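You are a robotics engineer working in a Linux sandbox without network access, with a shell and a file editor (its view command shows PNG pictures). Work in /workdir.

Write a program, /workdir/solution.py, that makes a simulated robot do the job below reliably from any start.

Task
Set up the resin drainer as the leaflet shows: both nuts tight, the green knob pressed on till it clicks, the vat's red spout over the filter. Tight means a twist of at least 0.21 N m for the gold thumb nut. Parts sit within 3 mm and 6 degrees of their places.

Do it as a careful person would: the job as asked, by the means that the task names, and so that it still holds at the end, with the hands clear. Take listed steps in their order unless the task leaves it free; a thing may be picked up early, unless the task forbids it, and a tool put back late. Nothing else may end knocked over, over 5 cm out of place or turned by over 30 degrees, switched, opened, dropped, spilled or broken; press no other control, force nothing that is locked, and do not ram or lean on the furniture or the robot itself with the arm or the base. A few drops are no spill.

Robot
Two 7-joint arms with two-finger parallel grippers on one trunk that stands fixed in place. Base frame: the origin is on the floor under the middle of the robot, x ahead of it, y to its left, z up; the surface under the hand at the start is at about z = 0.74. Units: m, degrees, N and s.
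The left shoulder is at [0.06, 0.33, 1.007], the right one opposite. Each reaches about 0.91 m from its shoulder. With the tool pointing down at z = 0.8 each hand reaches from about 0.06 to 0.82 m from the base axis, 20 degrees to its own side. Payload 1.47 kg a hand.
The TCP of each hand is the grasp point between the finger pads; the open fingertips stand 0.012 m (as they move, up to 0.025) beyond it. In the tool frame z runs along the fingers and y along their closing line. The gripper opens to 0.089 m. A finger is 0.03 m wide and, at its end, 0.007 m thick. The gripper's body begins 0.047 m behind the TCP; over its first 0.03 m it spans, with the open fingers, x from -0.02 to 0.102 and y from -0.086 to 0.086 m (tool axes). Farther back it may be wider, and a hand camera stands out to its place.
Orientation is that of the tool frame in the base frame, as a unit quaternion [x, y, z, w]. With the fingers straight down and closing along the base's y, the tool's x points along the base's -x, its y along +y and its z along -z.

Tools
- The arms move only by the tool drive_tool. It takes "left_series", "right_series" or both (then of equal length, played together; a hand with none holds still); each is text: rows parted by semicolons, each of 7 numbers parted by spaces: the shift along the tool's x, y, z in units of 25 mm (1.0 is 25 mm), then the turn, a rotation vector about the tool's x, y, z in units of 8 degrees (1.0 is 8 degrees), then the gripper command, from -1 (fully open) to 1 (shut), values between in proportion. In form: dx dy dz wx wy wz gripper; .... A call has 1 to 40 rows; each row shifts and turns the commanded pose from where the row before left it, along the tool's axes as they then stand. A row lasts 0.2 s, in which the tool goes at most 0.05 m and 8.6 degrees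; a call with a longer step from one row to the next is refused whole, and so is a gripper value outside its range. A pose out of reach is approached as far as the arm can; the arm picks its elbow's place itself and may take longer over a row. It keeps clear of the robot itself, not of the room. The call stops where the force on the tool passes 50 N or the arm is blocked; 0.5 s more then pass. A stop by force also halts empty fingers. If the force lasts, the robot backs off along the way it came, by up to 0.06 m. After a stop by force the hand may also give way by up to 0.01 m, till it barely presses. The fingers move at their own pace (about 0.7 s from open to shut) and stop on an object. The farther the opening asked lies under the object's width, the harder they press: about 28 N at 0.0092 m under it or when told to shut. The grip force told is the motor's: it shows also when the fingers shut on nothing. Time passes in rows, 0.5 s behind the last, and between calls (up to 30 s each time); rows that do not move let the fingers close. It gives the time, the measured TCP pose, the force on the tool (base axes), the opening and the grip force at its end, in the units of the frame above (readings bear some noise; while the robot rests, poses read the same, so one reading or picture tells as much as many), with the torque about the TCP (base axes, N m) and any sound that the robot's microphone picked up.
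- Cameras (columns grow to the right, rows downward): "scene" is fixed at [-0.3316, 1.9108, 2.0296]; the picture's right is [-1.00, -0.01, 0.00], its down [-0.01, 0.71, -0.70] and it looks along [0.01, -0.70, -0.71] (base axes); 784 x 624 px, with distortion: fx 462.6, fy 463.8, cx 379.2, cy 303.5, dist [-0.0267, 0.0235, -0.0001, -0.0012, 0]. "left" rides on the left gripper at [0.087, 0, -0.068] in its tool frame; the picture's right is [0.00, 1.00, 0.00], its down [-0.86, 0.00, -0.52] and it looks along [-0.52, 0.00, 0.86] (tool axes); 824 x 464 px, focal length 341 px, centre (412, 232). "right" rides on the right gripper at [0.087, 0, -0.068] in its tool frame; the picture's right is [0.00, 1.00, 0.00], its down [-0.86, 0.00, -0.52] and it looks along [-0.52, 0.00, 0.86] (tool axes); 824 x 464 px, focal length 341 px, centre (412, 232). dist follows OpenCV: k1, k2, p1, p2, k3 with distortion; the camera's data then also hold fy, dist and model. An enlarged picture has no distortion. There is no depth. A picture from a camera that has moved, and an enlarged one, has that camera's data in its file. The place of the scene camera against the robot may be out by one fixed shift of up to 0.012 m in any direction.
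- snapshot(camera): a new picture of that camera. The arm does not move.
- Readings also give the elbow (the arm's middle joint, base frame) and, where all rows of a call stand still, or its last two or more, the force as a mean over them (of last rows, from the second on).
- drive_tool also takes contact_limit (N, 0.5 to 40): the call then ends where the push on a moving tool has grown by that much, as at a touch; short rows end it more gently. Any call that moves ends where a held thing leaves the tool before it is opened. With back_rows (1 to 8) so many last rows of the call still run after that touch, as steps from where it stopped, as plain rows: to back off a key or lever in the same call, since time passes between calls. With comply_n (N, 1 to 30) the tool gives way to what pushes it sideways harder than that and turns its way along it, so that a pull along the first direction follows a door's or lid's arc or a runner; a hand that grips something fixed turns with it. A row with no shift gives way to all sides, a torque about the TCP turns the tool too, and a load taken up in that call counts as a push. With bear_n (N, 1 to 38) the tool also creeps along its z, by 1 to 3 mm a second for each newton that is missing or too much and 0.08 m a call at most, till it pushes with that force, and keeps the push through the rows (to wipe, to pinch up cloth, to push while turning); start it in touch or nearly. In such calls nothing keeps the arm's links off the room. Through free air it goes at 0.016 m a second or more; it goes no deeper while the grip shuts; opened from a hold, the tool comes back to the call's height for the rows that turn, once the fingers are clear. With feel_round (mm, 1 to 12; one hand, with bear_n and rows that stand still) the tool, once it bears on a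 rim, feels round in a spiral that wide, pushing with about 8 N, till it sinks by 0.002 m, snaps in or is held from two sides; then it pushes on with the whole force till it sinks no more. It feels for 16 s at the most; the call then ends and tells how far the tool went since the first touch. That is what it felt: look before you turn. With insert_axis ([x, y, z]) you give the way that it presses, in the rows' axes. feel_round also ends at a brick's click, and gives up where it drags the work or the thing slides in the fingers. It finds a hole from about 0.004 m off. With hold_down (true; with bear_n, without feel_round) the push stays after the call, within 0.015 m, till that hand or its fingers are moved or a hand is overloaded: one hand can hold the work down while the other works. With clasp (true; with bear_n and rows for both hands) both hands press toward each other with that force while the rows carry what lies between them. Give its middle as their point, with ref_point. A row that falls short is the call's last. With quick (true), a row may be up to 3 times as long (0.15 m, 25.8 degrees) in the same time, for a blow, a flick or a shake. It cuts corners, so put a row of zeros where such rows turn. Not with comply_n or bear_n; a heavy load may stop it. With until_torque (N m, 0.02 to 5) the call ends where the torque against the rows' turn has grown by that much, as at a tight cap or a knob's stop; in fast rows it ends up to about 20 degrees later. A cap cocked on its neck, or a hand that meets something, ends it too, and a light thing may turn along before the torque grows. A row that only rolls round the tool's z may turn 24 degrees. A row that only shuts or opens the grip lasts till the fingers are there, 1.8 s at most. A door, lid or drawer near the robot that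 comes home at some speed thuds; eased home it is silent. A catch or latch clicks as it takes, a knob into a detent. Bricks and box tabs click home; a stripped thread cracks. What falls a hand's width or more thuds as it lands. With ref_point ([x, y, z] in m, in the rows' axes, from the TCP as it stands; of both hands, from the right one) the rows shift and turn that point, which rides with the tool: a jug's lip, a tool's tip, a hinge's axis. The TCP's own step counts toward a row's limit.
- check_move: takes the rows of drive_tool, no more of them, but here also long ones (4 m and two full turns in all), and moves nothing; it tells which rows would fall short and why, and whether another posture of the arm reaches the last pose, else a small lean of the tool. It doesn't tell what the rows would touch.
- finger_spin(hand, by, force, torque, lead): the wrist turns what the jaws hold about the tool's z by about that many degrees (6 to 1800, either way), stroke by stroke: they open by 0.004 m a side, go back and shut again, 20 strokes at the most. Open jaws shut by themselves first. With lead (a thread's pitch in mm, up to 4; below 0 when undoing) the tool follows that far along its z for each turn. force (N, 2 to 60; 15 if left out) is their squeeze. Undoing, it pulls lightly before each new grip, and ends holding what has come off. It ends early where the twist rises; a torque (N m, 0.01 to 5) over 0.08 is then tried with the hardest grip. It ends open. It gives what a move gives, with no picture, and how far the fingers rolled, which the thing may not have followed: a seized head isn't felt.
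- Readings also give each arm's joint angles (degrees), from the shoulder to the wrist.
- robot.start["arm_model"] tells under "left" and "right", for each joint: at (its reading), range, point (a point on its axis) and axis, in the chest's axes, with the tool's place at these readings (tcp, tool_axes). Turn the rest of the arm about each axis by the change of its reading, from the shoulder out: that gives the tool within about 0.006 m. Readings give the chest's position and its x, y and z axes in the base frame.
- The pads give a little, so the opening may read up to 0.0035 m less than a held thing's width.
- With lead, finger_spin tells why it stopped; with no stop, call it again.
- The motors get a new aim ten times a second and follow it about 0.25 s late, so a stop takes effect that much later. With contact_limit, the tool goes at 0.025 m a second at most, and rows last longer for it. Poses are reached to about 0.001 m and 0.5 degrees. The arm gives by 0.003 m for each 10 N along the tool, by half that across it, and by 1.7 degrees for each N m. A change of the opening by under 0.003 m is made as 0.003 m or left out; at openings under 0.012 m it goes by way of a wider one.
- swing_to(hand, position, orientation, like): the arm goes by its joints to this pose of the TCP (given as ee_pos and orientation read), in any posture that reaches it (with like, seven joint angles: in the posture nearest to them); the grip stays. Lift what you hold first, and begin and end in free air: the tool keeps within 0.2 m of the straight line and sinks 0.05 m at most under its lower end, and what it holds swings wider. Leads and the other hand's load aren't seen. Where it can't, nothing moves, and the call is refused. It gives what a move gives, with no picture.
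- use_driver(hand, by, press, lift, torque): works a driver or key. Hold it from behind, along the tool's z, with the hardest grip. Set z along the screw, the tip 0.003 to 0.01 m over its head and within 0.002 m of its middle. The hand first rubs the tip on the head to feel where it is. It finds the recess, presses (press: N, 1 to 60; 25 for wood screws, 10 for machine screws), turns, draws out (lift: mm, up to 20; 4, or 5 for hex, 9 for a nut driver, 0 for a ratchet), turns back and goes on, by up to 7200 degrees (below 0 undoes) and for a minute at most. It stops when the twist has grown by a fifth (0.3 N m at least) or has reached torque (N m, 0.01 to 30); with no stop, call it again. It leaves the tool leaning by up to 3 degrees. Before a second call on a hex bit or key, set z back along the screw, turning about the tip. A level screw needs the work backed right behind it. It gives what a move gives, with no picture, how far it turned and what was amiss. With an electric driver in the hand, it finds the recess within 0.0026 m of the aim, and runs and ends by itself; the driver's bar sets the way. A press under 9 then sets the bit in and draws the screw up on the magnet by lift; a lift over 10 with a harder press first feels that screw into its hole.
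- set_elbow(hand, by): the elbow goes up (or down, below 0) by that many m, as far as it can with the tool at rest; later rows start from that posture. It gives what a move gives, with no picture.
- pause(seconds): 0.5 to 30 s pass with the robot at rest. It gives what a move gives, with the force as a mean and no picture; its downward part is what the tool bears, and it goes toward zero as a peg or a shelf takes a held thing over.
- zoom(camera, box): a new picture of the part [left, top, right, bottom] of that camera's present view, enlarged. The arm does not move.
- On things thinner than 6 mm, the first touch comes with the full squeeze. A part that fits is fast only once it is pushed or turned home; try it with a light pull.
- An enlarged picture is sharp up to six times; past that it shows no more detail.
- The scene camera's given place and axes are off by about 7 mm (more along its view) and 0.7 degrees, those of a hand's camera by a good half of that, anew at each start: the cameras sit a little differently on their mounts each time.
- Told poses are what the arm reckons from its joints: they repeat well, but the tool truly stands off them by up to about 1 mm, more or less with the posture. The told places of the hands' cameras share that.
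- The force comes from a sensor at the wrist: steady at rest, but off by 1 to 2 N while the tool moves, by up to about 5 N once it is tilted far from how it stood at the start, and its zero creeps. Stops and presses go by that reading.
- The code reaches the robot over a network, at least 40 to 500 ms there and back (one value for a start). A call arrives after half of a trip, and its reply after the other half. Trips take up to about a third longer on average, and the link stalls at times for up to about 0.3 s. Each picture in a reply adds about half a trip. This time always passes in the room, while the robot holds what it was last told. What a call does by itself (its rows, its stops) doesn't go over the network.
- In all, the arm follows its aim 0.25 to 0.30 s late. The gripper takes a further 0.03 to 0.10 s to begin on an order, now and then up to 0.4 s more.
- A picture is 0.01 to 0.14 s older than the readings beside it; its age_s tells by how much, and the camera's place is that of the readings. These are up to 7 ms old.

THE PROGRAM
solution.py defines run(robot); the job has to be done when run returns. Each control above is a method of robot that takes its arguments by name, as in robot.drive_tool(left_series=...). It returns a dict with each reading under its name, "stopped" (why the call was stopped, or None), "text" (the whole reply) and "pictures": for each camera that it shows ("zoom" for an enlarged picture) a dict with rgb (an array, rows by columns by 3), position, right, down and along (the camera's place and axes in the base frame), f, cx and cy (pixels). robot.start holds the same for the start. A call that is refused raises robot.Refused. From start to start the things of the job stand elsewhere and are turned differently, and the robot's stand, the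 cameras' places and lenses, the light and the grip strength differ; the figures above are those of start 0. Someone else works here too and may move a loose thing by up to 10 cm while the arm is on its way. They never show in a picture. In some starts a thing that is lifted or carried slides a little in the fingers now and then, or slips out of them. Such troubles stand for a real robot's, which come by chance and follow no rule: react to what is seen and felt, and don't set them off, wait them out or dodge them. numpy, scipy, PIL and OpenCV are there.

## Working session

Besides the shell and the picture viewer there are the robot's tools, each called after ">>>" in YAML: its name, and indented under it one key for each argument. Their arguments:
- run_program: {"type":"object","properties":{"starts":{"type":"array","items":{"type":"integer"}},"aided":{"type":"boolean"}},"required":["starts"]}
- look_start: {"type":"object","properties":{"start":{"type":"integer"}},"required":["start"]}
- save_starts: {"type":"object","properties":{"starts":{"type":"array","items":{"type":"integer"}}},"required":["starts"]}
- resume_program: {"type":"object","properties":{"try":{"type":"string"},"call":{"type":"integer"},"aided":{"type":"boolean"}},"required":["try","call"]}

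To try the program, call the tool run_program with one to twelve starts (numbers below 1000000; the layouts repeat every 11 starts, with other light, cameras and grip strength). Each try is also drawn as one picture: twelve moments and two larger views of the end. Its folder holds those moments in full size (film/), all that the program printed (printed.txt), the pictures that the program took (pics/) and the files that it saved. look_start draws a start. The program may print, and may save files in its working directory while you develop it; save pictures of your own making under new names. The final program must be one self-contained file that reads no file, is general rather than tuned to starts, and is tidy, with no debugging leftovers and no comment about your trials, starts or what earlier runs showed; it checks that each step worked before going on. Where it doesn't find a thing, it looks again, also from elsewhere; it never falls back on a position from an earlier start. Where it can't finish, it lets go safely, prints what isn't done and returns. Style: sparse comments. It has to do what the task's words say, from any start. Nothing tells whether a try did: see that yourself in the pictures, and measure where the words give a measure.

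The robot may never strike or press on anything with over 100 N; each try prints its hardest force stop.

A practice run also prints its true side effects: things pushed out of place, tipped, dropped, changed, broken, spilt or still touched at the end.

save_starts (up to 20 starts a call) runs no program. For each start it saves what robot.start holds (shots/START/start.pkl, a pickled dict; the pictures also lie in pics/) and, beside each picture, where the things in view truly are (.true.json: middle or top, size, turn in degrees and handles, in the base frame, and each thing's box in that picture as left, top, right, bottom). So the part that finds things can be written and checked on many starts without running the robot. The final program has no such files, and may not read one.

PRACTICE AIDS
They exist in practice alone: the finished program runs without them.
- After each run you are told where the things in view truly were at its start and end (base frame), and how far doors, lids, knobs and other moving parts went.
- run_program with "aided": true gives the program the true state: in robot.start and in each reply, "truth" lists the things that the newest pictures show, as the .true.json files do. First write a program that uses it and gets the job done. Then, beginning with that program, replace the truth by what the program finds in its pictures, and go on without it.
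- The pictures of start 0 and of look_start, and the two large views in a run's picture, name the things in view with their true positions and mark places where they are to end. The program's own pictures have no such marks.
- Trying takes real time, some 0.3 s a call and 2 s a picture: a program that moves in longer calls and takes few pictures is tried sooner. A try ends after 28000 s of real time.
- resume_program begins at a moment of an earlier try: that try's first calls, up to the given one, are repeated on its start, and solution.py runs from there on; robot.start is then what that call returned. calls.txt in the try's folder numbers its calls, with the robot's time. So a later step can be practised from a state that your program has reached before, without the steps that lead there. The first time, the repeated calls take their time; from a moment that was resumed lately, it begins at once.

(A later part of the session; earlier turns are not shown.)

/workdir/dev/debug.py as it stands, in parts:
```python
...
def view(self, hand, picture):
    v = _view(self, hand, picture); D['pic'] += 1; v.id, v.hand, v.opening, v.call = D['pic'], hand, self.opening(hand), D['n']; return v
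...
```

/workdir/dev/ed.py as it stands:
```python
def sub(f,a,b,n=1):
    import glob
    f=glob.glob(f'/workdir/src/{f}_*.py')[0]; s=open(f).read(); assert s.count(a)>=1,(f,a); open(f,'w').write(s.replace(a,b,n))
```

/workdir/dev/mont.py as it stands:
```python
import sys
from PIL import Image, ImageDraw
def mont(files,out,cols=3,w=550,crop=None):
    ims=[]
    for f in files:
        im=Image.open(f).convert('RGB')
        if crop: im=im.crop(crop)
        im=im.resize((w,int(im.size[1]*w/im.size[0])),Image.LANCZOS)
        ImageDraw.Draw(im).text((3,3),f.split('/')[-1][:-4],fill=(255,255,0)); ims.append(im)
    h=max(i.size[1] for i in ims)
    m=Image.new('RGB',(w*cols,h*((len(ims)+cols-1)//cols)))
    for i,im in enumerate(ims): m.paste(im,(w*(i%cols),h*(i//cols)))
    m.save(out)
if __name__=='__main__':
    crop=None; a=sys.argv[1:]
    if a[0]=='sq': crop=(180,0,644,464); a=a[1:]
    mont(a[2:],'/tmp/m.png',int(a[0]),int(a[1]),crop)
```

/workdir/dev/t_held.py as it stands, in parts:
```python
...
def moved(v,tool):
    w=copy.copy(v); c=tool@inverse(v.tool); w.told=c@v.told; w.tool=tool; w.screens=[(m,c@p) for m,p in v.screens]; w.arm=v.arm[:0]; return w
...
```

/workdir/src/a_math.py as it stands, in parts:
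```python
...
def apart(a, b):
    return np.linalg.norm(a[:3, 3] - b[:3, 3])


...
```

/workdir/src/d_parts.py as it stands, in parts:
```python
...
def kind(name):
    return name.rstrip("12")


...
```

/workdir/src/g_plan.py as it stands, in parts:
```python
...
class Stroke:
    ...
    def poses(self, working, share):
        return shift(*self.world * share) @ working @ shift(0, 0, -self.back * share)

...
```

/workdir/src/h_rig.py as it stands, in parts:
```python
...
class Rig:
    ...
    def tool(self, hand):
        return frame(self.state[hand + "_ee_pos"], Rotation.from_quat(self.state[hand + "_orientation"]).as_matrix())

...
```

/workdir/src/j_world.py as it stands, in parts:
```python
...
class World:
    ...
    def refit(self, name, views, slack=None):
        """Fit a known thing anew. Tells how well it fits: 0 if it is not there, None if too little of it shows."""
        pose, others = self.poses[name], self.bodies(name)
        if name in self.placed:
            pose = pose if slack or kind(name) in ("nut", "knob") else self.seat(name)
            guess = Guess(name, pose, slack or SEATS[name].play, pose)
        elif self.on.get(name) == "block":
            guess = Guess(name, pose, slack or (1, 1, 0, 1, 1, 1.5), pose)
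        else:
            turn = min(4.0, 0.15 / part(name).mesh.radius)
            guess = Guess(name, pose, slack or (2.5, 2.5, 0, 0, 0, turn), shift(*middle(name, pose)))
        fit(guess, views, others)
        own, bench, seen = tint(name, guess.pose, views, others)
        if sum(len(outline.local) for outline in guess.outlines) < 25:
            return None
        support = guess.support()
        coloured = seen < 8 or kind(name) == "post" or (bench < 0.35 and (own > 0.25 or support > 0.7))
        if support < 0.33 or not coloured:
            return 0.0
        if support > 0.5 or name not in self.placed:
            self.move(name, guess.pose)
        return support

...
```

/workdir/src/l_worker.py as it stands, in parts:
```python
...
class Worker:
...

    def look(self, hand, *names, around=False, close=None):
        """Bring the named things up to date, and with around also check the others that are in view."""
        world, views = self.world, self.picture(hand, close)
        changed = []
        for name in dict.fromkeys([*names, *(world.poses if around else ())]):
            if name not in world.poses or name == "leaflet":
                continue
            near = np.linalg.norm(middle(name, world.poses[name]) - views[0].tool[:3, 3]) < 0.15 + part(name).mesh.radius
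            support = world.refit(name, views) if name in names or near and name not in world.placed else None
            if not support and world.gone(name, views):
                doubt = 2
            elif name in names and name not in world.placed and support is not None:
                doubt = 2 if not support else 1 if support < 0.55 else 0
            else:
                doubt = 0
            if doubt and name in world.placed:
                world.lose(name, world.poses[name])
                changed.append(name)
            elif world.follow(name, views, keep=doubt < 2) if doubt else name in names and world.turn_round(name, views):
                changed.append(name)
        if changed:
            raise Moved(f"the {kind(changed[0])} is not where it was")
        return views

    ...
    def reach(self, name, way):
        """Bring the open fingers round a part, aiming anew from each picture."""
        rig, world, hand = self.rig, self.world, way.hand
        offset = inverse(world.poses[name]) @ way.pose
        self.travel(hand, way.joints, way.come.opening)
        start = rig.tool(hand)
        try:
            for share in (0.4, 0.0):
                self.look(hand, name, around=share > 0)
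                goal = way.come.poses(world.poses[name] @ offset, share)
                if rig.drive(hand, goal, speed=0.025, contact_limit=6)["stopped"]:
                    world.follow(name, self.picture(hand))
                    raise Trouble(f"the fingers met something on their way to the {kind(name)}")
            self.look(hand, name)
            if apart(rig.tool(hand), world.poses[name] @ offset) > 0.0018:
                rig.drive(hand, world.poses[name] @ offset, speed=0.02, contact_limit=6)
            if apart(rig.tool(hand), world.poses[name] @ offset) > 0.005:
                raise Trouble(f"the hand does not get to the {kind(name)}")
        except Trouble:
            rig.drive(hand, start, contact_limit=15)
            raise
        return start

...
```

>>> run_program:
  starts: [76,77,78,79,80,81,82,83]
  aided: true

```text
start 76: the program ran to its end; ended at 1311 s after 729 calls; force stops 0; side effects: none; picture: runs/036_start76/film.png
truly, at the start (base frame, m): drainer base middle [0.598, -0.002, 0.761], turned -10.0 degrees; square post middle [0.692, 0.454, 0.837], turned -92.0 degrees; square post middle [0.689, 0.389, 0.837], turned -92.0 degrees; small brown bottle middle [0.712, 0.176, 0.79], turned -48.0 degrees; blue funnel middle [0.503, 0.448, 0.767], turned -122.0 degrees; pink filter middle [0.539, 0.178, 0.759], turned -163.0 degrees; yellow cradle middle [0.458, -0.187, 0.769], turned 0.0 degrees; small black vat middle [0.684, -0.22, 0.754], turned 179.0 degrees; orange scraper middle [0.609, 0.269, 0.808], turned -92.0 degrees; red bottle top middle [0.909, 0.315, 0.749], turned -44.0 degrees; wooden spindle middle [0.842, 0.106, 0.812], turned 85.0 degrees; short paper roll middle [0.849, 0.528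, 0.795], turned -51.0 degrees; gold thumb nut middle [0.517, -0.343, 0.747], turned 6.0 degrees; gold thumb nut middle [0.594, -0.33, 0.747], turned -178.0 degrees; green knob middle [0.764, 0.301, 0.749], turned 169.0 degrees; leaflet middle [0.884, -0.321, 0.873], turned -94.0 degrees
truly, at the end (base frame, m): drainer base middle [0.598, -0.002, 0.761], turned -10.0 degrees; square post middle [0.696, 0.021, 0.846], turned -102.0 degrees; square post middle [0.515, 0.054, 0.846], turned -102.0 degrees; small brown bottle middle [0.591, -0.042, 0.804], turned -89.0 degrees; blue funnel middle [0.591, -0.042, 0.863], turned 138.0 degrees; pink filter middle [0.591, -0.043, 0.883], turned -174.0 degrees; yellow cradle middle [0.603, 0.023, 0.945], turned -11.0 degrees; small black vat middle [0.604, 0.029, 0.965], turned -11.0 degrees; orange scraper middle [0.477, -0.021, 0.816], turned 170.0 degrees; red bottle top middle [0.523, -0.046, 0.763], turned -55.0 degrees; short paper roll middle [0.69, -0.058, 0.825], turned -61.0 degrees; gold thumb nut middle [0.696, 0.021, 0.931], turned 52.0 degrees; gold thumb nut middle [0.515, 0.053, 0.931], turned -160.0 degrees; green knob middle [0.69, -0.058, 0.896], turned 131.0 degrees
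526 the nut has slipped out of the fingers; trying again
562 the nut is not where it was; trying again
644 the nut has slipped out of the fingers; trying again
1239 the vat has slipped out of the fingers; trying again
1311 The drainer is set up.

start 77: the program ran to its end; ended at 2081 s after 1014 calls; force stops 0; side effects: none; picture: runs/036_start77/film.png
truly, at the start (base frame, m): drainer base middle [0.581, -0.031, 0.761], turned -170.0 degrees; square post middle [0.686, 0.344, 0.837], turned -85.0 degrees; square post middle [0.692, 0.279, 0.837], turned -85.0 degrees; small brown bottle middle [0.667, 0.438, 0.79], turned 94.0 degrees; blue funnel middle [0.833, 0.351, 0.767], turned -92.0 degrees; pink filter middle [0.45, 0.399, 0.759], turned -104.0 degrees; yellow cradle middle [0.48, -0.299, 0.769], turned 39.0 degrees; small black vat middle [0.694, -0.259, 0.754], turned 3.0 degrees; orange scraper middle [0.628, 0.15, 0.808], turned -85.0 degrees; red bottle top middle [0.914, 0.29, 0.749], turned 10.0 degrees; wooden spindle middle [0.493, 0.109, 0.812], turned 172.0 degrees; short paper roll middle [0.468, 0.274, 0.795], turned -84.0 degrees; gold thumb nut middle [0.704, -0.437, 0.747], turned 164.0 degrees; gold thumb nut middle [0.614, -0.451, 0.747], turned -177.0 degrees; green knob middle [0.803, -0.052, 0.749], turned 52.0 degrees
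truly, at the end (base frame, m): drainer base middle [0.581, -0.031, 0.761], turned -170.0 degrees; square post middle [0.686, 0.344, 0.837], turned -85.0 degrees; square post middle [0.308, -0.181, 0.831], turned 180.0 degrees; small brown bottle middle [0.574, 0.009, 0.804], turned 44.0 degrees; blue funnel middle [0.575, 0.008, 0.863], turned -141.0 degrees; pink filter middle [0.575, 0.008, 0.883], turned -94.0 degrees; yellow cradle middle [0.48, -0.299, 0.769], turned 39.0 degrees; small black vat middle [0.694, -0.259, 0.754], turned 3.0 degrees; orange scraper middle [0.691, 0.03, 0.816], turned -170.0 degrees; red bottle top middle [0.636, 0.035, 0.763], turned 35.0 degrees; wooden spindle middle [0.476, -0.009, 0.826], turned 167.0 degrees; short paper roll middle [0.476, -0.009, 0.825], turned -74.0 degrees; gold thumb nut middle [0.704, -0.437, 0.747], turned 164.0 degrees; gold thumb nut middle [0.614, -0.451, 0.747], turned -177.0 degrees; green knob middle [0.431, -0.437, 0.761], turned -62.0 degrees
447 the knob has slipped out of the fingers; trying again
523 the knob can't be taken as it lies; trying again
597 the knob can't be taken as it lies; trying again
666 the knob can't be taken as it lies; trying again
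744 the knob can't be taken as it lies; trying again
806 the knob can't be taken as it lies; trying again
870 the fingers met something on their way to the scraper; trying again
957 the knob can't be taken as it lies; trying again
1035 the knob can't be taken as it lies; trying again
1104 the knob is not where it was; trying again
1500 the knob is not where it was; trying again
1541 the knob is not where it was; trying again
1586 the knob is not where it was; trying again
1633 the knob is not where it was; trying again
1676 the knob is not where it was; trying again
1719 the knob is not where it was; trying again
1765 the knob is not where it was; trying again
1811 the knob is not where it was; trying again
1860 the knob is not where it was; trying again
1907 the knob is not where it was; trying again
1953 the knob is not where it was; trying again
2004 the knob is not where it was; trying again
2050 the knob is not where it was; trying again
2080 Not done: knob, post1, post2, cradle, nut1, nut2, vat

start 78: the program ran to its end; ended at 1258 s after 817 calls; force stops 0; side effects: none; picture: runs/036_start78/film.png
truly, at the start (base frame, m): drainer base middle [0.654, -0.112, 0.761], turned -89.0 degrees; square post middle [0.599, 0.32, 0.837], turned -77.0 degrees; square post middle [0.614, 0.256, 0.837], turned -77.0 degrees; small brown bottle middle [0.743, 0.164, 0.79], turned -116.0 degrees; blue funnel middle [0.598, 0.402, 0.759], turned 162.0 degrees; pink filter middle [0.909, 0.3, 0.759], turned 156.0 degrees; yellow cradle middle [0.529, -0.397, 0.769], turned -64.0 degrees; small black vat middle [0.895, -0.112, 0.754], turned -74.0 degrees; orange scraper middle [0.568, 0.12, 0.808], turned -77.0 degrees; red bottle top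 middle [0.629, 0.443, 0.749], turned 176.0 degrees; wooden spindle middle [0.798, 0.29, 0.812], turned 175.0 degrees; short paper roll middle [0.469, 0.011, 0.795], turned 30.0 degrees; gold thumb nut middle [0.668, -0.625, 0.747], turned -87.0 degrees; gold thumb nut middle [0.699, -0.414, 0.747], turned -169.0 degrees; green knob middle [0.811, 0.026, 0.749], turned -7.0 degrees
truly, at the end (base frame, m): drainer base middle [0.654, -0.112, 0.761], turned -89.0 degrees; square post middle [0.697, -0.203, 0.845], turned -91.0 degrees; square post middle [0.692, -0.019, 0.845], turned -91.0 degrees; small brown bottle middle [0.615, -0.113, 0.804], turned -160.0 degrees; blue funnel middle [0.614, -0.113, 0.863], turned -132.0 degrees; pink filter middle [0.613, -0.114, 0.883], turned 126.0 degrees; yellow cradle middle [0.681, -0.111, 0.945], turned -89.0 degrees; small black vat middle [0.687, -0.111, 0.965], turned -89.0 degrees; orange scraper middle [0.612, 0.005, 0.816], turned -89.0 degrees; red bottle top middle [0.598, -0.047, 0.763], turned 148.0 degrees; wooden spindle middle [0.617, -0.213, 0.825], turned 116.0 degrees; short paper roll middle [0.617, -0.212, 0.825], turned -30.0 degrees; gold thumb nut middle [0.697, -0.203, 0.931], turned -146.0 degrees; green knob middle [0.617, -0.213, 0.896], turned 35.0 degrees
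378 the knob has slipped out of the fingers; trying again
669 the nut has slipped out of the fingers; trying again
742 the fingers did not close properly on the nut; trying again
793 the nut has slipped out of the fingers; trying again
1258 The drainer is set up.

start 79: the program ran to its end; ended at 1563 s after 973 calls; force stops 0; side effects: none; picture: runs/036_start79/film.png
truly, at the start (base frame, m): drainer base middle [0.55, -0.006, 0.761], turned 175.0 degrees; square post middle [0.673, 0.405, 0.837], turned -90.0 degrees; square post middle [0.673, 0.34, 0.837], turned -90.0 degrees; small brown bottle middle [0.657, 0.493, 0.79], turned -93.0 degrees; blue funnel middle [0.514, 0.443, 0.767], turned 150.0 degrees; pink filter middle [0.384, 0.211, 0.759], turned -179.0 degrees; yellow cradle middle [0.498, -0.355, 0.769], turned -88.0 degrees; small black vat middle [0.664, -0.205, 0.754], turned -72.0 degrees; orange scraper middle [0.598, 0.218, 0.808], turned -90.0 degrees; red bottle top middle [0.793, 0.324, 0.749], turned 118.0 degrees; wooden spindle middle [0.496, 0.122, 0.812], turned 71.0 degrees; short paper roll middle [0.873, 0.049, 0.795], turned 110.0 degrees; gold thumb nut middle [0.598, -0.357, 0.747], turned -23.0 degrees; gold thumb nut middle [0.63, -0.419, 0.747], turned -173.0 degrees; green knob middle [0.888, 0.423, 0.749], turned -111.0 degrees; leaflet middle [0.875, -0.289, 0.873], turned -89.0 degrees
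truly, at the end (base frame, m): drainer base middle [0.55, -0.006, 0.761], turned 175.0 degrees; square post middle [0.454, -0.037, 0.845], turned -97.0 degrees; square post middle [0.638, -0.054, 0.845], turned 172.0 degrees; small brown bottle middle [0.554, 0.033, 0.804], turned -128.0 degrees; blue funnel middle [0.554, 0.033, 0.863], turned 100.0 degrees; pink filter middle [0.554, 0.033, 0.883], turned 161.0 degrees; yellow cradle middle [0.547, -0.032, 0.945], turned 175.0 degrees; small black vat middle [0.546, -0.038, 0.966], turned 175.0 degrees; orange scraper middle [0.673, 0.022, 0.816], turned -5.0 degrees; red bottle top middle [0.621, 0.044, 0.763], turned 113.0 degrees; wooden spindle middle [0.454, 0.043, 0.825], turned 68.0 degrees; short paper roll middle [0.454, 0.043, 0.825], turned 45.0 degrees; gold thumb nut middle [0.638, -0.054, 0.931], turned -178.0 degrees; gold thumb nut middle [0.454, -0.037, 0.931], turned -30.0 degrees; green knob middle [0.454, 0.043, 0.896], turned 93.0 degrees
96 the scraper has slipped out of the fingers; trying again
259 the funnel has slipped out of the fingers; trying again
446 the knob has slipped out of the fingers; trying again
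735 the nut has slipped out of the fingers; trying again
768 the nut has slipped out of the fingers; trying again
804 the nut has slipped out of the fingers; trying again
846 the fingers did not close properly on the nut; trying again
1032 the nut has slipped out of the fingers; trying again
1081 the nut has slipped out of the fingers; trying again
1186 the nut has slipped out of the fingers; trying again
1562 The drainer is set up.

start 80: the program ran to its end; ended at 1522 s after 776 calls; force stops 0; side effects: none; picture: runs/036_start80/film.png
truly, at the start (base frame, m): drainer base middle [0.469, -0.026, 0.761], turned 13.0 degrees; square post middle [0.675, 0.328, 0.837], turned -90.0 degrees; square post middle [0.675, 0.263, 0.837], turned -90.0 degrees; small brown bottle middle [0.88, 0.417, 0.79], turned 143.0 degrees; blue funnel middle [0.857, 0.214, 0.767], turned 21.0 degrees; pink filter middle [0.484, 0.177, 0.759], turned -99.0 degrees; yellow cradle middle [0.605, -0.307, 0.769], turned 68.0 degrees; small black vat middle [0.763, -0.01, 0.754], turned -108.0 degrees; orange scraper middle [0.6, 0.141, 0.808], turned -90.0 degrees; red bottle top middle [0.524, 0.427, 0.749], turned -32.0 degrees; wooden spindle middle [0.461, 0.318, 0.812], turned -172.0 degrees; short paper roll middle [0.758, 0.262, 0.795], turned 10.0 degrees; gold thumb nut middle [0.704, -0.509, 0.747], turned -103.0 degrees; green knob middle [0.747, 0.115, 0.749], turned -13.0 degrees
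truly, at the end (base frame, m): drainer base middle [0.469, -0.026, 0.761], turned 13.0 degrees; square post middle [0.37, -0.007, 0.845], turned -169.0 degrees; square post middle [0.55, 0.033, 0.845], turned -169.0 degrees; small brown bottle middle [0.477, -0.065, 0.804], turned 53.0 degrees; blue funnel middle [0.477, -0.065, 0.863], turned 19.0 degrees; pink filter middle [0.477, -0.066, 0.883], turned -101.0 degrees; yellow cradle middle [0.463, 0.0, 0.945], turned 13.0 degrees; small black vat middle [0.461, 0.006, 0.965], turned 13.0 degrees; orange scraper middle [0.36, -0.091, 0.816], turned 13.0 degrees; red bottle top middle [0.416, -0.095, 0.763], turned -83.0 degrees; wooden spindle middle [0.575, -0.043, 0.825], turned 140.0 degrees; short paper roll middle [0.575, -0.045, 0.825], turned -6.0 degrees; gold thumb nut middle [0.37, -0.007, 0.931], turned -85.0 degrees; gold thumb nut middle [0.55, 0.033, 0.931], turned 81.0 degrees; green knob middle [0.575, -0.043, 0.896], turned -46.0 degrees
120 the scraper has slipped out of the fingers; trying again
208 the scraper can't be put there as it is held; trying again
208 the scraper can't be put there as it is held; trying again
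649 the cradle has slipped out of the fingers; trying again
789 the nut has slipped out of the fingers; trying again
1326 the vat has slipped out of the fingers; trying again
1522 The drainer is set up.

start 81: the program ran to its end; ended at 2193 s after 1213 calls; force stops 0; side effects: ds nut1 on the floor; picture: runs/036_start81/film.png
truly, at the start (base frame, m): drainer base middle [0.55, 0.09, 0.761], turned -14.0 degrees; square post middle [0.673, 0.455, 0.837], turned -90.0 degrees; square post middle [0.673, 0.39, 0.837], turned -90.0 degrees; small brown bottle middle [0.916, 0.247, 0.79], turned 89.0 degrees; blue funnel middle [0.836, 0.396, 0.767], turned 145.0 degrees; pink filter middle [0.476, 0.292, 0.759], turned -96.0 degrees; yellow cradle middle [0.43, -0.165, 0.769], turned 71.0 degrees; small black vat middle [0.698, -0.252, 0.754], turned -13.0 degrees; orange scraper middle [0.598, 0.268, 0.808], turned -90.0 degrees; red bottle top middle [0.752, 0.488, 0.749], turned 110.0 degrees; wooden spindle middle [0.67, -0.064, 0.812], turned -127.0 degrees; short paper roll middle [0.487, 0.486, 0.795], turned 174.0 degrees; gold thumb nut middle [0.747, -0.44, 0.747], turned 163.0 degrees; gold thumb nut middle [0.681, -0.428, 0.747], turned -151.0 degrees; green knob middle [0.808, 0.24, 0.749], turned 12.0 degrees
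truly, at the end (base frame, m): drainer base middle [0.549, 0.09, 0.761], turned -14.0 degrees; square post middle [0.648, 0.106, 0.845], turned -104.0 degrees; square post middle [0.47, 0.152, 0.845], turned -104.0 degrees; small brown bottle middle [0.54, 0.051, 0.804], turned -4.0 degrees; blue funnel middle [0.54, 0.051, 0.863], turned 133.0 degrees; pink filter middle [0.54, 0.05, 0.883], turned -162.0 degrees; yellow cradle middle [0.432, -0.181, 0.769], turned -45.0 degrees; small black vat middle [0.698, -0.252, 0.754], turned -13.0 degrees; orange scraper middle [0.423, 0.082, 0.816], turned -14.0 degrees; red bottle top middle [0.471, 0.053, 0.763], turned -63.0 degrees; wooden spindle middle [0.636, 0.026, 0.825], turned -122.0 degrees; short paper roll middle [0.636, 0.026, 0.825], turned 88.0 degrees; gold thumb nut middle [0.411, 0.322, 0.747], turned -91.0 degrees; gold thumb nut middle [0.165, 0.445, 0.014], turned 109.0 degrees; green knob middle [0.636, 0.026, 0.896], turned -18.0 degrees
73 the cap has slipped out of the fingers; trying again
98 the cap is not where it was; trying again
109 the cap is not where it was; trying again
121 the cap is not where it was; trying again
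152 the cap is not where it was; trying again
211 the cap is not where it was; trying again
285 the scraper is not where it was; trying again
461 the spindle has slipped out of the fingers; trying again
830 the nut has slipped out of the fingers; trying again
898 the nut is nowhere to be seen; trying again
982 the nut is nowhere to be seen; trying again
1061 the nut is nowhere to be seen; trying again
1147 the nut is nowhere to be seen; trying again
1231 the nut is nowhere to be seen; trying again
1352 the nut can't be taken as it lies; trying again
1456 the nut is nowhere to be seen; trying again
1550 the nut is nowhere to be seen; trying again
1643 the nut is nowhere to be seen; trying again
1709 the nut is nowhere to be seen; trying again
1780 the nut can't be taken as it lies; trying again
1839 the nut can't be taken as it lies; trying again
1882 the fingers did not close properly on the nut; trying again
1958 the nut can't be taken as it lies; trying again
1982 the nut can't be taken as it lies; trying again
2047 the nut can't be taken as it lies; trying again
2117 the nut can't be taken as it lies; trying again
2138 the nut can't be taken as it lies; trying again
2159 the nut can't be taken as it lies; trying again
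2180 the nut can't be taken as it lies; trying again
2193 Not done: cradle, nut1, nut2, vat

start 82: the program ran to its end; ended at 1909 s after 1037 calls; force stops 0; side effects: ds nut1 was dropped, not set down; ds post0 was dropped, not set down; ds vat was dropped, not set down; picture: runs/036_start82/film.png
truly, at the start (base frame, m): drainer base middle [0.653, 0.051, 0.761], turned -90.0 degrees; square post middle [0.684, 0.45, 0.837], turned -92.0 degrees; square post middle [0.682, 0.385, 0.837], turned -92.0 degrees; small brown bottle middle [0.492, 0.075, 0.79], turned -82.0 degrees; blue funnel middle [0.811, 0.188, 0.767], turned -51.0 degrees; pink filter middle [0.426, 0.189, 0.759], turned 1.0 degrees; yellow cradle middle [0.43, -0.144, 0.769], turned 177.0 degrees; small black vat middle [0.74, -0.198, 0.754], turned 0.0 degrees; orange scraper middle [0.602, 0.265, 0.808], turned -92.0 degrees; red bottle top middle [0.928, 0.384, 0.749], turned 24.0 degrees; wooden spindle middle [0.473, 0.378, 0.812], turned 60.0 degrees; short paper roll middle [0.616, 0.553, 0.795], turned 132.0 degrees; gold thumb nut middle [0.679, -0.374, 0.747], turned 7.0 degrees; gold thumb nut middle [0.632, -0.142, 0.747], turned 45.0 degrees; green knob middle [0.785, 0.332, 0.749], turned -14.0 degrees
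truly, at the end (base frame, m): drainer base middle [0.653, 0.051, 0.761], turned -90.0 degrees; square post middle [0.693, 0.143, 0.846], turned -92.0 degrees; square post middle [0.693, -0.04, 0.846], turned -92.0 degrees; small brown bottle middle [0.613, 0.051, 0.804], turned -97.0 degrees; blue funnel middle [0.613, 0.051, 0.863], turned -66.0 degrees; pink filter middle [0.612, 0.051, 0.883], turned 16.0 degrees; yellow cradle middle [0.679, 0.052, 0.945], turned -90.0 degrees; small black vat middle [0.685, 0.051, 0.965], turned -90.0 degrees; orange scraper middle [0.613, 0.169, 0.816], turned -90.0 degrees; red bottle top middle [0.597, 0.117, 0.763], turned 98.0 degrees; short paper roll middle [0.614, -0.049, 0.825], turned 43.0 degrees; gold thumb nut middle [0.692, -0.04, 0.931], turned -8.0 degrees; gold thumb nut middle [0.692, 0.143, 0.931], turned -48.0 degrees; green knob middle [0.613, -0.049, 0.896], turned -59.0 degrees
433 the post has slipped out of the fingers; trying again
657 the nut has slipped out of the fingers; trying again
929 the nut does not go into its place; trying again
1121 the nut can't be taken as it lies; trying again
1835 the vat has slipped out of the fingers; trying again
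1908 The drainer is set up.

start 83: the program ran to its end; ended at 1718 s after 869 calls; force stops 0; side effects: none; picture: runs/036_start83/film.png
truly, at the start (base frame, m): drainer base middle [0.671, 0.059, 0.761], turned -94.0 degrees; square post middle [0.673, 0.455, 0.837], turned -90.0 degrees; square post middle [0.673, 0.39, 0.837], turned -90.0 degrees; small brown bottle middle [0.913, 0.184, 0.79], turned -34.0 degrees; blue funnel middle [0.739, 0.495, 0.767], turned 87.0 degrees; pink filter middle [0.412, 0.246, 0.759], turned -161.0 degrees; yellow cradle middle [0.481, -0.26, 0.769], turned -118.0 degrees; small black vat middle [0.671, -0.199, 0.754], turned 1.0 degrees; orange scraper middle [0.598, 0.268, 0.808], turned -90.0 degrees; red bottle top middle [0.596, 0.579, 0.749], turned -169.0 degrees; wooden spindle middle [0.484, 0.424, 0.812], turned 38.0 degrees; short paper roll middle [0.897, 0.376, 0.795], turned -68.0 degrees; gold thumb nut middle [0.658, -0.456, 0.747], turned 143.0 degrees; gold thumb nut middle [0.751, -0.182, 0.747], turned -175.0 degrees; green knob middle [0.491, 0.187, 0.749], turned -15.0 degrees
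truly, at the end (base frame, m): drainer base middle [0.671, 0.059, 0.761], turned -94.0 degrees; square post middle [0.705, -0.036, 0.846], turned 174.0 degrees; square post middle [0.717, 0.148, 0.845], turned -96.0 degrees; small brown bottle middle [0.632, 0.061, 0.804], turned -80.0 degrees; blue funnel middle [0.631, 0.061, 0.863], turned 24.0 degrees; pink filter middle [0.631, 0.06, 0.883], turned 179.0 degrees; yellow cradle middle [0.697, 0.058, 0.945], turned -93.0 degrees; small black vat middle [0.703, 0.058, 0.966], turned -93.0 degrees; orange scraper middle [0.639, 0.18, 0.816], turned -94.0 degrees; red bottle top middle [0.62, 0.128, 0.763], turned 157.0 degrees; wooden spindle middle [0.625, -0.038, 0.825], turned 20.0 degrees; short paper roll middle [0.625, -0.038, 0.825], turned -76.0 degrees; gold thumb nut middle [0.717, 0.148, 0.931], turned -152.0 degrees; gold thumb nut middle [0.705, -0.036, 0.931], turned -149.0 degrees; green knob middle [0.625, -0.038, 0.896], turned -78.0 degrees
138 the bottle is not where it was; trying again
506 the post has slipped out of the fingers; trying again
686 the cradle has slipped out of the fingers; trying again
1561 the fingers met something on their way to the vat; trying again
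1655 the vat can't be put there as it is held; trying again
1655 the vat can't be put there as it is held; trying again
1718 The drainer is set up.
```

```bash
cd /workdir; python3 dev/lg.py 036_77 440 1600 | grep -v "< lower\|< confirm\|refit" | sed 's/ on None//; s/; trying again//' | cut -c1-150 | head -70
```

```text
 440.5 PRINT DROP knob [687. -1. 980.]
 441.9 #245 drive r 1 p [ 687.5 -0.9 1011.1] F [-0.2 -2.0 0.9] w 67.6 0.0 HEARD thud thud
 447.4 PRINT the knob has slipped out of the fingers
 447.4 > search ==== knob
 455.2 < find knob 1.11 [ 0.66 -0.02 0.76] [0 0 0 0 0.66 1.14 0.55 0 0 1.14 1.15] T[2.2 0.6 0.3] tilt 180.0/180 [3s]
 473.5 < find knob 0.90 [ 0.66 -0.02 0.76] [0.28 0.06 0.05 0 0.5 0.93 0.61 0 0 1.03 0.98] T[ 1.7 -0.6 0.3] tilt 180.0/180 [4s]
 473.5 > fetch filter r g0(0) 0.9+0.3=2.6 to [0.41 0.16]
 522.9 PRINT the knob can't be taken as it lies
 522.9 > search ==== knob
 533.0 < find knob 1.10 [ 0.66 -0.02 0.76] [0.01 0 0 0 0.57 1.13 0.5 0 0 1.14 1.14] T[2.4 0.6 0.3] tilt 180.0/180 [3s]
 550.4 < find knob 0.95 [ 0.66 -0.02 0.76] [0.25 0.07 0.08 0 0.5 0.98 0.62 0 0 1.06 1.01] T[1.8 0.1 0.3] tilt 180.0/180 [3s]
 550.4 > fetch roll l g2(-15) 0.9+0.4=2.5 to [0.43 0.34]
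 596.7 PRINT the knob can't be taken as it lies
 596.7 > search ==== knob
 605.2 < find knob 1.11 [ 0.66 -0.02 0.76] [0 0 0 0 0.61 1.14 0.52 0 0 1.14 1.13] T[ 1. -0.5 0.3] tilt 180.0/180 [3s]
 627.9 < find knob 0.99 [ 0.66 -0.02 0.77] ASKEW [0.01 0.06 0.07 0 0.49 1.02 0.57 0 0 1.08 1.07] T[ 1.1 -0.4 2. ] tilt 179.5/180 [3s]
 627.9 > fetch funnel l g0(0) 0.5+0.5=1.8 to [0.29 0. ]
 666.4 PRINT the knob can't be taken as it lies
 666.4 > search ==== knob
 686.5 < find knob 1.03 [ 0.66 -0.02 0.76] [0.09 0 0 0 0.5 1.06 0.56 0 0 1.07 1.04] T[ 1.5 -0.2 0.3] tilt 180.0/180 [3s]
 704.2 < find knob 0.97 [ 0.66 -0.02 0.76] [0.23 0.06 0.05 0 0.54 1.0 0.52 0 0 1.02 1.0] T[ 0.9 -0.4 0.3] tilt 180.0/180 [3s]
 704.2 > fetch spindle r g0(0) 0.3+0.9=2.7 to [ 0.31 -0.44]
 744.2 PRINT the knob can't be taken as it lies
 744.2 > search ==== knob
 753.5 < find knob 1.11 [ 0.66 -0.02 0.76] [0 0 0 0.58 1.14 0.5 0 0 1.14 1.14] T[2.5 0.9 0.3] tilt 180.0/180 [3s]
 771.1 < find knob 1.05 [ 0.66 -0.02 0.76] [0 0 0 0.56 1.08 0.5 0 0 1.09 1.09] T[1.5 0.4 0.3] tilt 180.0/180 [3s]
 771.1 > fetch bottle r g0(0) 0.3+0.4=1.4 to [0.29 0.26]
 806.3 PRINT the knob can't be taken as it lies
 806.3 > search ==== knob
 816.6 < find knob 1.10 [ 0.66 -0.02 0.76] [0 0 0 0.61 1.13 0.54 0 0 1.14 1.14] T[2.4 1.1 0.3] tilt 180.0/180 [3s]
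 838.1 < find knob 1.04 [ 0.66 -0.02 0.76] [0 0 0 0.53 1.07 0.47 0 0 1.11 1.09] T[2. 0.5 0.3] tilt 180.0/180 [3s]
 838.1 > fetch scraper r g23(-65) 4.5+0.5=9.9 to [ 0.38 -0.47]
 864.7 < find scraper 0.00
 869.8 PRINT the fingers met something on their way to the scraper
 869.8 > search ==== scraper
 892.5 < find scraper 1.08 [0.69 0.03 0.81] on base [1.08 0.11 0.5 0 0.57 0.1 0.06 1.02 0.98] T[ 1.8 0.6 -0.6] tilt 2.5/3 yaw 1.7 [4s]
 906.3 < find scraper 1.11 [0.69 0.03 0.82] on base [1.11 0.14 0 0.08 0.48 0 0.13 0.9 0.87] T[ 1.3 0.7 -0.4] tilt 2.4/3 yaw 2.4 [4s]
 906.3 > fetch scraper l g23(-65) 4.7+0.6=10.0 to [0.51 0.38]
 956.8 PRINT the knob can't be taken as it lies
 956.8 > search ==== scraper
 965.8 < find scraper 1.16 [0.51 0.44 0.75] [0 0.15 0.58 1.19 0 0 0 1.19 1.19] T[ 0.3 -0.2 0.2] tilt 90.0/90 yaw 0.0 [3s]
 979.2 < find scraper 1.08 [0.51 0.44 0.75] [0 0.12 0.27 1.11 0 0 0 1.12 1.11] T[ 0.2 -0.3 0.2] tilt 90.0/90 yaw -0.2 [4s]
 979.2 > search ==== knob
 991.5 < find knob 1.10 [ 0.66 -0.02 0.76] [0 0 0 0.65 1.13 0.55 0 0 1.11 1.1] T[ 1. -0.5 0.3] tilt 180.0/180 [2s]
1010.0 < find knob 1.04 [ 0.66 -0.02 0.76] [0 0 0 0.5 1.07 0.61 0 0 1.1 1.1] T[ 1.3 -0.2 0.3] tilt 180.0/180 [3s]
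1035.1 PRINT the knob can't be taken as it lies
1035.1 > search ==== knob
1053.4 < find knob 1.02 [ 0.63 -0.02 0.76] ASKEW [0 0 0 0.6 1.05 0.5 0 0 1.12 1.1] T[ 1.9 1.6 -1.8] tilt 175.5/180 [3s]
1069.0 < find knob 0.95 [ 0.63 -0.02 0.76] [0 0 0 0.5 0.98 0.51 0 0 1.0 0.98] T[0.7 0.1 0.3] tilt 180.0/180 [3s]
1069.0 > fetch knob r g19(45) 4.7+0.5=10.1 to [ 0.44 -0.43]
1101.6 < find knob 0.00
1103.9 PRINT the knob is not where it was
1103.9 > search ==== knob
1112.6 < find knob 1.04 [ 0.63 -0.02 0.76] [0 0 0 0.64 1.07 0.54 0 0 1.08 1.06] T[2. 1. 0.3] tilt 180.0/180 [2s]
1132.9 < find knob 1.03 [ 0.63 -0.02 0.76] [0 0 0 0.54 1.06 0.54 0 0 1.07 1.07] T[1.6 0.5 0.3] tilt 180.0/180 [3s]
1132.9 > fetch knob r g20(-45) 4.7+0.7=10.2 to [ 0.44 -0.43]
1182.8 held v199 knob [72 74] d[-1.9 -0.8 0.2] 0.6deg T[-1.1 -0.6 -0.5] tilt 89.6/90
1191.7 > search ==== knob
1202.8 < find knob 1.05 [ 0.43 -0.44 0.76] [0.23 0.21 1.08 0 0 0 0 0 1.14 1.06] T[ 2.5 -0.1 0. ] tilt 90.0/88 [2s]
1214.7 < find knob 1.07 [ 0.43 -0.44 0.76] [0.26 0.33 1.1 0 0 0 0 0 1.14 1.13] T[2.2 0.2 0. ] tilt 90.0/88 [3s]
1214.7 > fetch scraper l g20(45) 4.1+0.7=4.8 to [0.69 0.03]
1264.0 > fetch bottle r g2(-15) 1.1+0.3=1.4 to [0.57 0.01]
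1309.8 > fetch spindle r g1(15) 1.0+0.4=1.3 to [ 0.48 -0.01]
1349.5 > fetch funnel l g2(-15) 0.9+0.4=1.3 to [0.57 0.01]
1389.4 > fetch roll l g0(0) 0.9+0.3=1.2 to [ 0.47 -0.01]
1436.2 > fetch filter l g2(-15) 0.8+0.9=1.7 to [0.58 0.01]
1477.5 > fetch knob r g14(-45) 3.6+0.6=4.9 to [ 0.45 -0.44]
1494.6 faint v263 knob tint 0.21 0.67 36
1494.6 < find knob 0.00
1499.5 PRINT the knob is not where it was
```

```bash
cd /workdir; python3 dev/lg.py 036_77 1477 1546 -a | sed 's/ on None//; s/; trying again//' | cut -c1-150 | head -50; r=runs/036_start77; ls $r | grep -E "v26[0-9]_" | tr '\n' ' '; python3 dev/mont.py 3 560 $r/v26[2-7]_*.jpg
```

```text
1477.5 #731 drive l 5 p [584. 22. 975.7] F [0.5 -0.4 -0.5] w 69.9 0.0 q
1477.5 refit v260 base True [0.88] 339 tint 0.99 0.00 46 d[-0. -0.3 0. ] 0.0deg T[ 0.2 0.1 -0.2] yaw 0.2
1477.5 refit v260 bottle True [0.85] 41 tint 0.63 0.00 3 d[-0.6 0.4 0. ] 0.0deg T[-1.5 -0.4 -0. ]
1477.5 refit v260 funnel True [1.0] 26 tint 0.00 0.00 0 d[ 0.7 0.5 -0. ] 1.2deg T[0.1 1.3 0.5] tilt 1.0/0
1477.5 refit v260 filter True [0.99] 305 tint 0.52 0.00 42 d[-0.4 -1.1 -0.1] 1.6deg T[0.1 0.3 0.1] tilt 0.8/0
1477.5 < confirm filter seat d[-0.4 -1.1 -0.1] 75.0deg
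1477.5 > install ==== knob
1477.5 > set_aside ==== knob
1477.5 > fetch knob r g14(-45) 3.6+0.6=4.9 to [ 0.45 -0.44]
1482.3 #733 swing l p [ 270. 400. 1160.2] F [0.2 -0.3 -0.7] w 69.9 0.1 [-4 -45 -7 121 -5 104 -100]
1484.9 #734 swing r p [ 371. -469.6 917.4] F [-2.6 -1.4 0.7] w 41.6 0.1 [-7 -37 -39 164 35 36 82]
1486.7 #735 swing r p [ 372.4 -470.7 824.7] F [-2.1 -1.7 1.0] w 41.6 0.1 [23 -24 -67 163 59 24 52]
1488.1 #736 drive r 1 p [ 372.2 -470.7 824.6] F [-2.2 -1.8 1.0] w 57.5 0.1 q
1488.1 refit v261 knob True [0.75] 142 tint 0.91 0.09 44 d[-1.1 -1.5 0. ] 1.8deg T[ 1.1 -1.2 0. ] tilt 90.0/88
1488.1 refit v261 cradle True [0.76] 429 tint 0.73 0.00 31 d[ 0.7 -0.1 0. ] 0.1deg T[ 2.8 -0.5 0.1] yaw 0.0
1491.7 #738 drive r 9 {6} p [ 398.4 -459. 795.8] F [-2.7 -1.7 1.0] w 57.5 0.0 q
1491.7 refit v262 knob True [0.59] 192 tint 0.72 0.21 44 d[-0.8 -0.9 0. ] 7.2deg T[ 0.2 -2.1 0. ] tilt 90.0/88
1494.6 #740 drive r 6 {6} p [ 415.8 -452.1 775.1] F [-2.4 -1.4 0.4] w 57.5 0.0 q
1494.6 refit v263 knob False [0.73] 220 tint 0.20 0.66 41 d[0. 0. 0.] 0.0deg T[ 0.2 -2.1 0. ] tilt 90.0/88
1494.6 faint v263 knob tint 0.21 0.67 36
1494.6 < find knob 0.00
1499.5 #742 drive r 4 {15} p [ 371.3 -469. 824.8] F [-2.3 -1.7 1.0] w 57.5 0.0 q
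1499.5 PRINT the knob is not where it was
1499.5 > search ==== knob
1502.5 #743 swing r p [ 431.3 -424.7 981.8] F [0.8 -1.0 0.6] w 57.5 0.1 [-4 -18 3 136 -27 64 101]
1504.1 #744 drive r 1 p [ 431.2 -424.6 981.6] F [0.9 -1.0 0.7] w 88.4 0.0 q
1506.6 #746 swing r p [ 431. -365.2 970. ] F [0.9 -1.3 1.6] w 88.8 0.0 [6 -12 10 135 -38 74 122]
1509.0 #748 swing r p [ 408. -479.4 977.3] F [0.1 -0.3 -0.2] w 88.8 0.1 [-13 -16 -4 132 -12 67 108]
1509.0 refit v264 base True [0.9] 36 tint 1.00 0.00 3 d[3.2 2.9 0. ] 0.1deg T[ 3.4 3. -0.2] yaw 0.4
1509.0 < find knob 1.10 [ 0.43 -0.44 0.76] [0 0.34 0.37 1.13 0 0 0 0 0 1.16 1.15] T[ 2.5 -0.3 0. ] tilt 90.0/88 [3s]
1514.8 #750 swing r p [ 433.3 -414. 903.8] F [0.5 -0.8 0.7] w 88.4 0.2 [-10 -12 10 143 -30 52 108]
1517.5 #752 swing r p [ 379.4 -469. 892.1] F [-0.7 -1.1 -0.1] w 88.8 0.1 [-10 -23 -17 153 3 43 121]
1520.5 #754 swing r p [ 479.9 -357.9 872.6] F [1.8 0.5 1.3] w 88.4 0.1 [35 29 -22 106 -27 88 143]
1520.5 < find knob 1.02 [ 0.43 -0.44 0.76] ASKEW [0 0.3 0.38 1.04 0 0 0 0 0 1.11 1.1] T[ 1.8 -0.8 0.2] tilt 87.2/88 [3s]
1520.5 > install ==== knob
1520.5 > set_aside ==== knob
1520.5 > fetch knob r g16(-55) 3.9+0.5=5.1 to [ 0.45 -0.44]
1526.9 #756 drive r 1 p [ 479.7 -358. 872.5] F [1.5 0.4 1.5] w 57.5 0.1 q
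1529.4 #757 swing r p [ 385.8 -467.1 838.8] F [-1.8 -2.2 0.3] w 57.5 0.0 [15 -22 -51 162 35 23 84]
1529.4 refit v270 knob True [0.82] 128 tint 0.94 0.06 51 d[-0.7 -0.7 0. ] 2.2deg T[ 1.1 -1.5 0.2] tilt 87.2/88
1529.4 refit v270 cradle True [0.72] 411 tint 0.76 0.00 42 d[ 0. 0. -0.] 0.2deg T[ 2.8 -0.4 0.1] yaw 0.2
1532.9 #759 drive r 9 {6} p [ 405. -456.4 802.8] F [-1.7 -1.4 0.0] w 57.5 0.1 q
1532.9 refit v271 knob True [0.71] 166 tint 0.85 0.14 46 d[-1.6 -1.3 0. ] 0.6deg T[-0.6 -2.8 0.2] tilt 87.2/88
1536.0 #761 drive r 6 {6} p [ 415.4 -449.5 778. ] F [-1.8 -1.5 0.0] w 57.5 0.1 q
1536.0 refit v272 knob False [0.78] 225 tint 0.30 0.58 42 d[0. 0. 0.] 0.0deg T[-0.6 -2.8 0.2] tilt 87.2/88
1536.0 faint v272 knob tint 0.28 0.59 42
1536.0 < find knob 0.00
1541.1 #763 drive r 4 {15} p [ 386.1 -466.2 839.4] F [-1.6 -1.4 0.1] w 57.5 0.1 q
1541.1 PRINT the knob is not where it was
1541.1 > search ==== knob
v260_look.jpg v261_look.jpg v262_look.jpg v263_look.jpg v264_search.jpg v265_search.jpg v266_search.jpg v267_search.jpg v268_search.jpg v269_search.jpg 
```

View /tmp/m.png

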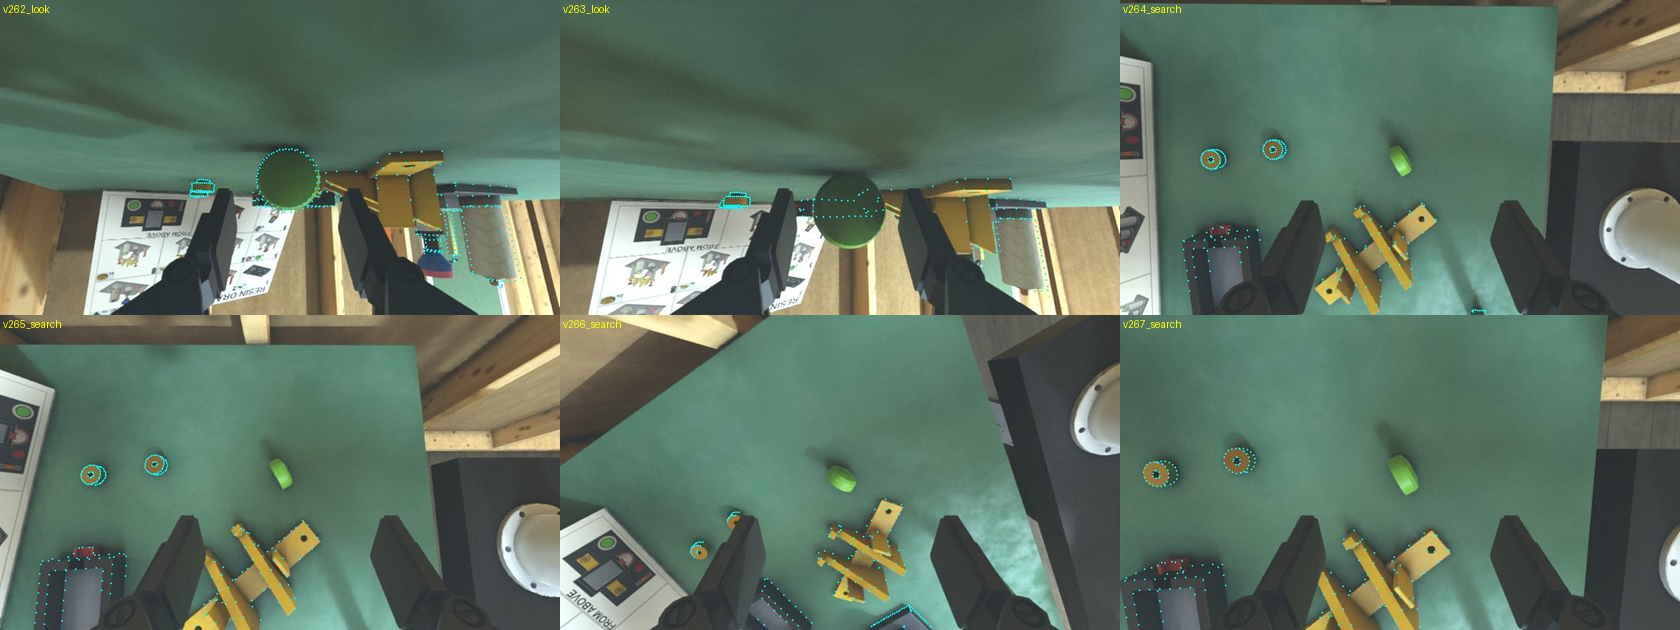

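```bash
cd /workdir; python3 - <<'E'
exec(open('dev/ed.py').read())
sub('j','''        if sum(len(outline.local) for outline in guess.outlines) < 25:
            return None
        support = guess.support()
        coloured = seen < 8 or kind(name) == "post" or (bench < 0.35 and (own > 0.25 or support > 0.7))
        if support < 0.33 or not coloured:
''','''        count, support = sum(len(outline.local) for outline in guess.outlines), guess.support()
        if count < 25:
            return None
        coloured = seen < 8 or kind(name) == "post" or (bench < 0.35 and (own > 0.25 or support > 0.7))
        if support < 0.33 or not (coloured or support > 0.65 and count > 100):
''')
sub('l','''    def look(self, hand, *names, around=False, close=None):
        """Bring the named things up to date, and with around also check the others that are in view."""''','''    def look(self, hand, *names, around=False, close=None, shaded=False):
        """Bring the named things up to date, and with around also check the others that are in view.

        shaded: they lie in the hand's shadow, where a poor fit alone does not tell that they have moved."""''')
sub('l','''doubt = 2 if not support else 1 if support < 0.55 else 0''','''doubt = 2 if not (support or shaded) else 1 if support < 0.55 else 0''')
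sub('l','''            self.look(hand, name)
            if apart(rig.tool(hand), world.poses[name] @ offset) > 0.0018:''','''            self.look(hand, name, shaded=True)
            if apart(rig.tool(hand), world.poses[name] @ offset) > 0.0018:''')
E
python3 dev/lg.py 036_79 700 1200 | grep -v "< confirm\|refit\|> search" | sed 's/ on None//; s/; trying again//; s/\[[0-9. ]*\] T\[/T[/' | cut -c1-140 | head -60
```

```text
 713.8 < lower height 0.4 off [ 1.4 -0.1]
 718.5 > fetch nut1 r g0(0) 0.3+0.3=0.7 to [ 0.64 -0.05]
 735.4 PRINT the nut has slipped out of the fingers
 741.7 < find nut1 1.11 [ 0.63 -0.42 0.75] T[0.1 0.6 0.2] [2s]
 750.4 < find nut1 0.97 [ 0.63 -0.42 0.75] T[0. 1.3 0.2] [3s]
 750.4 > fetch nut1 r g0(0) 0.9+0.3=1.2 to [ 0.64 -0.05]
 768.4 PRINT the nut has slipped out of the fingers
 774.5 < turn_round nut1 FLIP T[-0.1 -0. 0.2] tilt 180.0/180
 774.5 < find nut1 1.08 [ 0.6 -0.44 0.75] T[-0.1 -0. 0.2] tilt 180.0/180 [3s]
 785.5 < find nut1 0.94 [ 0.6 -0.44 0.75] T[0. 0.8 0.2] tilt 180.0/180 [3s]
 785.5 > fetch nut1 r g2(-15) 0.9+0.3=1.3 to [ 0.64 -0.05]
 804.5 PRINT the nut has slipped out of the fingers
 809.7 < find nut1 1.20 [ 0.61 -0.32 0.75] T[0.9 0.4 0.2] tilt 0.0/180 [3s]
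 820.2 < find nut1 0.87 [ 0.61 -0.32 0.75] ASKEW T[0.3 1.1 0.9] tilt 178.3/180 [3s]
 820.2 > fetch nut1 r g19(45) 4.5+0.8=9.4 to [ 0.43 -0.21]
 846.3 < find nut1 1.14 [ 0.61 -0.31 0.75] T[-1. 3.7 0.2] tilt 180.0/180
 846.3 PRINT the fingers did not close properly on the nut
 854.3 < find nut1 1.12 [ 0.61 -0.32 0.75] T[ 0.4 -0.1 0.2] tilt 0.0/180 [2s]
 862.7 < find nut1 0.94 [ 0.61 -0.32 0.75] T[0.3 1.2 0.2] tilt 180.0/180 [3s]
 862.7 > fetch nut1 r g22(-55) 4.7+0.7=9.4 to [ 0.43 -0.23]
 897.6 < lower height -0.4 off [ 0.8 -0.3]
 916.5 < find nut1 0.76 [ 0.43 -0.22 0.75] T[-0.2 0.3 -0.2] tilt 90.0/90 [3s]
 936.3 < find nut1 0.91 [ 0.43 -0.22 0.75] T[-0.1 0.4 -0.2] tilt 90.0/90 [3s]
 936.3 > fetch nut1 r g16(-55) 3.3+0.6=5.3 to [ 0.43 -0.22]
 967.6 < lower height 1.0 off [-0.4 -0.6]
 970.6 > fetch nut1 l g2(-15) 1.1+0.3=1.4 to [ 0.64 -0.05]
1008.2 < lower height -0.2 off [ 0.3 -0.1]
1011.5 > fetch nut2 r g22(-55) 5.0+0.6=9.8 to [ 0.43 -0.35]
1031.7 PRINT the nut has slipped out of the fingers
1039.1 < find nut2 1.15 [ 0.58 -0.45 0.75] T[-0.6 -0.3 0.2] tilt 0.0/180
1048.9 < find nut2 0.92 [ 0.58 -0.45 0.75] T[-0.7 0.5 0.2] tilt 180.0/180 [2s]
1048.9 > fetch nut2 r g24(-65) 5.2+0.7=10.5 to [ 0.44 -0.34]
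1075.0 PRINT DROP nut2 [ 437. -340. 793.]
1080.8 PRINT the nut has slipped out of the fingers
1087.9 < turn_round nut2 FLIP T[-0.8 0.6 0.2] tilt 180.0/180
1087.9 < find nut2 0.87 [ 0.42 -0.34 0.75] T[-0.8 0.6 0.2] tilt 180.0/180 [3s]
1097.2 < find nut2 0.93 [ 0.42 -0.34 0.75] T[-0.6 1.5 0.2] tilt 180.0/180 [3s]
1097.2 > fetch nut2 l g22(-55) 4.7+0.6=9.5 to [ 0.4 -0.24]
1133.5 < lower height 0.1 off [ 0.1 -0.9]
1146.5 < find nut2 0.83 [ 0.41 -0.24 0.75] T[ 0.6 -0.5 -0.2] tilt 90.0/90 [2s]
1166.8 < find nut2 0.93 [ 0.41 -0.24 0.75] T[ 0.6 0.8 -0.2] tilt 90.0/90 [3s]
1166.8 > fetch nut2 r g18(-65) 3.4+0.8=5.0 to [ 0.35 -0.16]
1186.4 PRINT the nut has slipped out of the fingers
1194.4 < find nut2 1.09 [ 0.38 -0.26 0.75] T[-0. 0. 0.2] [2s]
```

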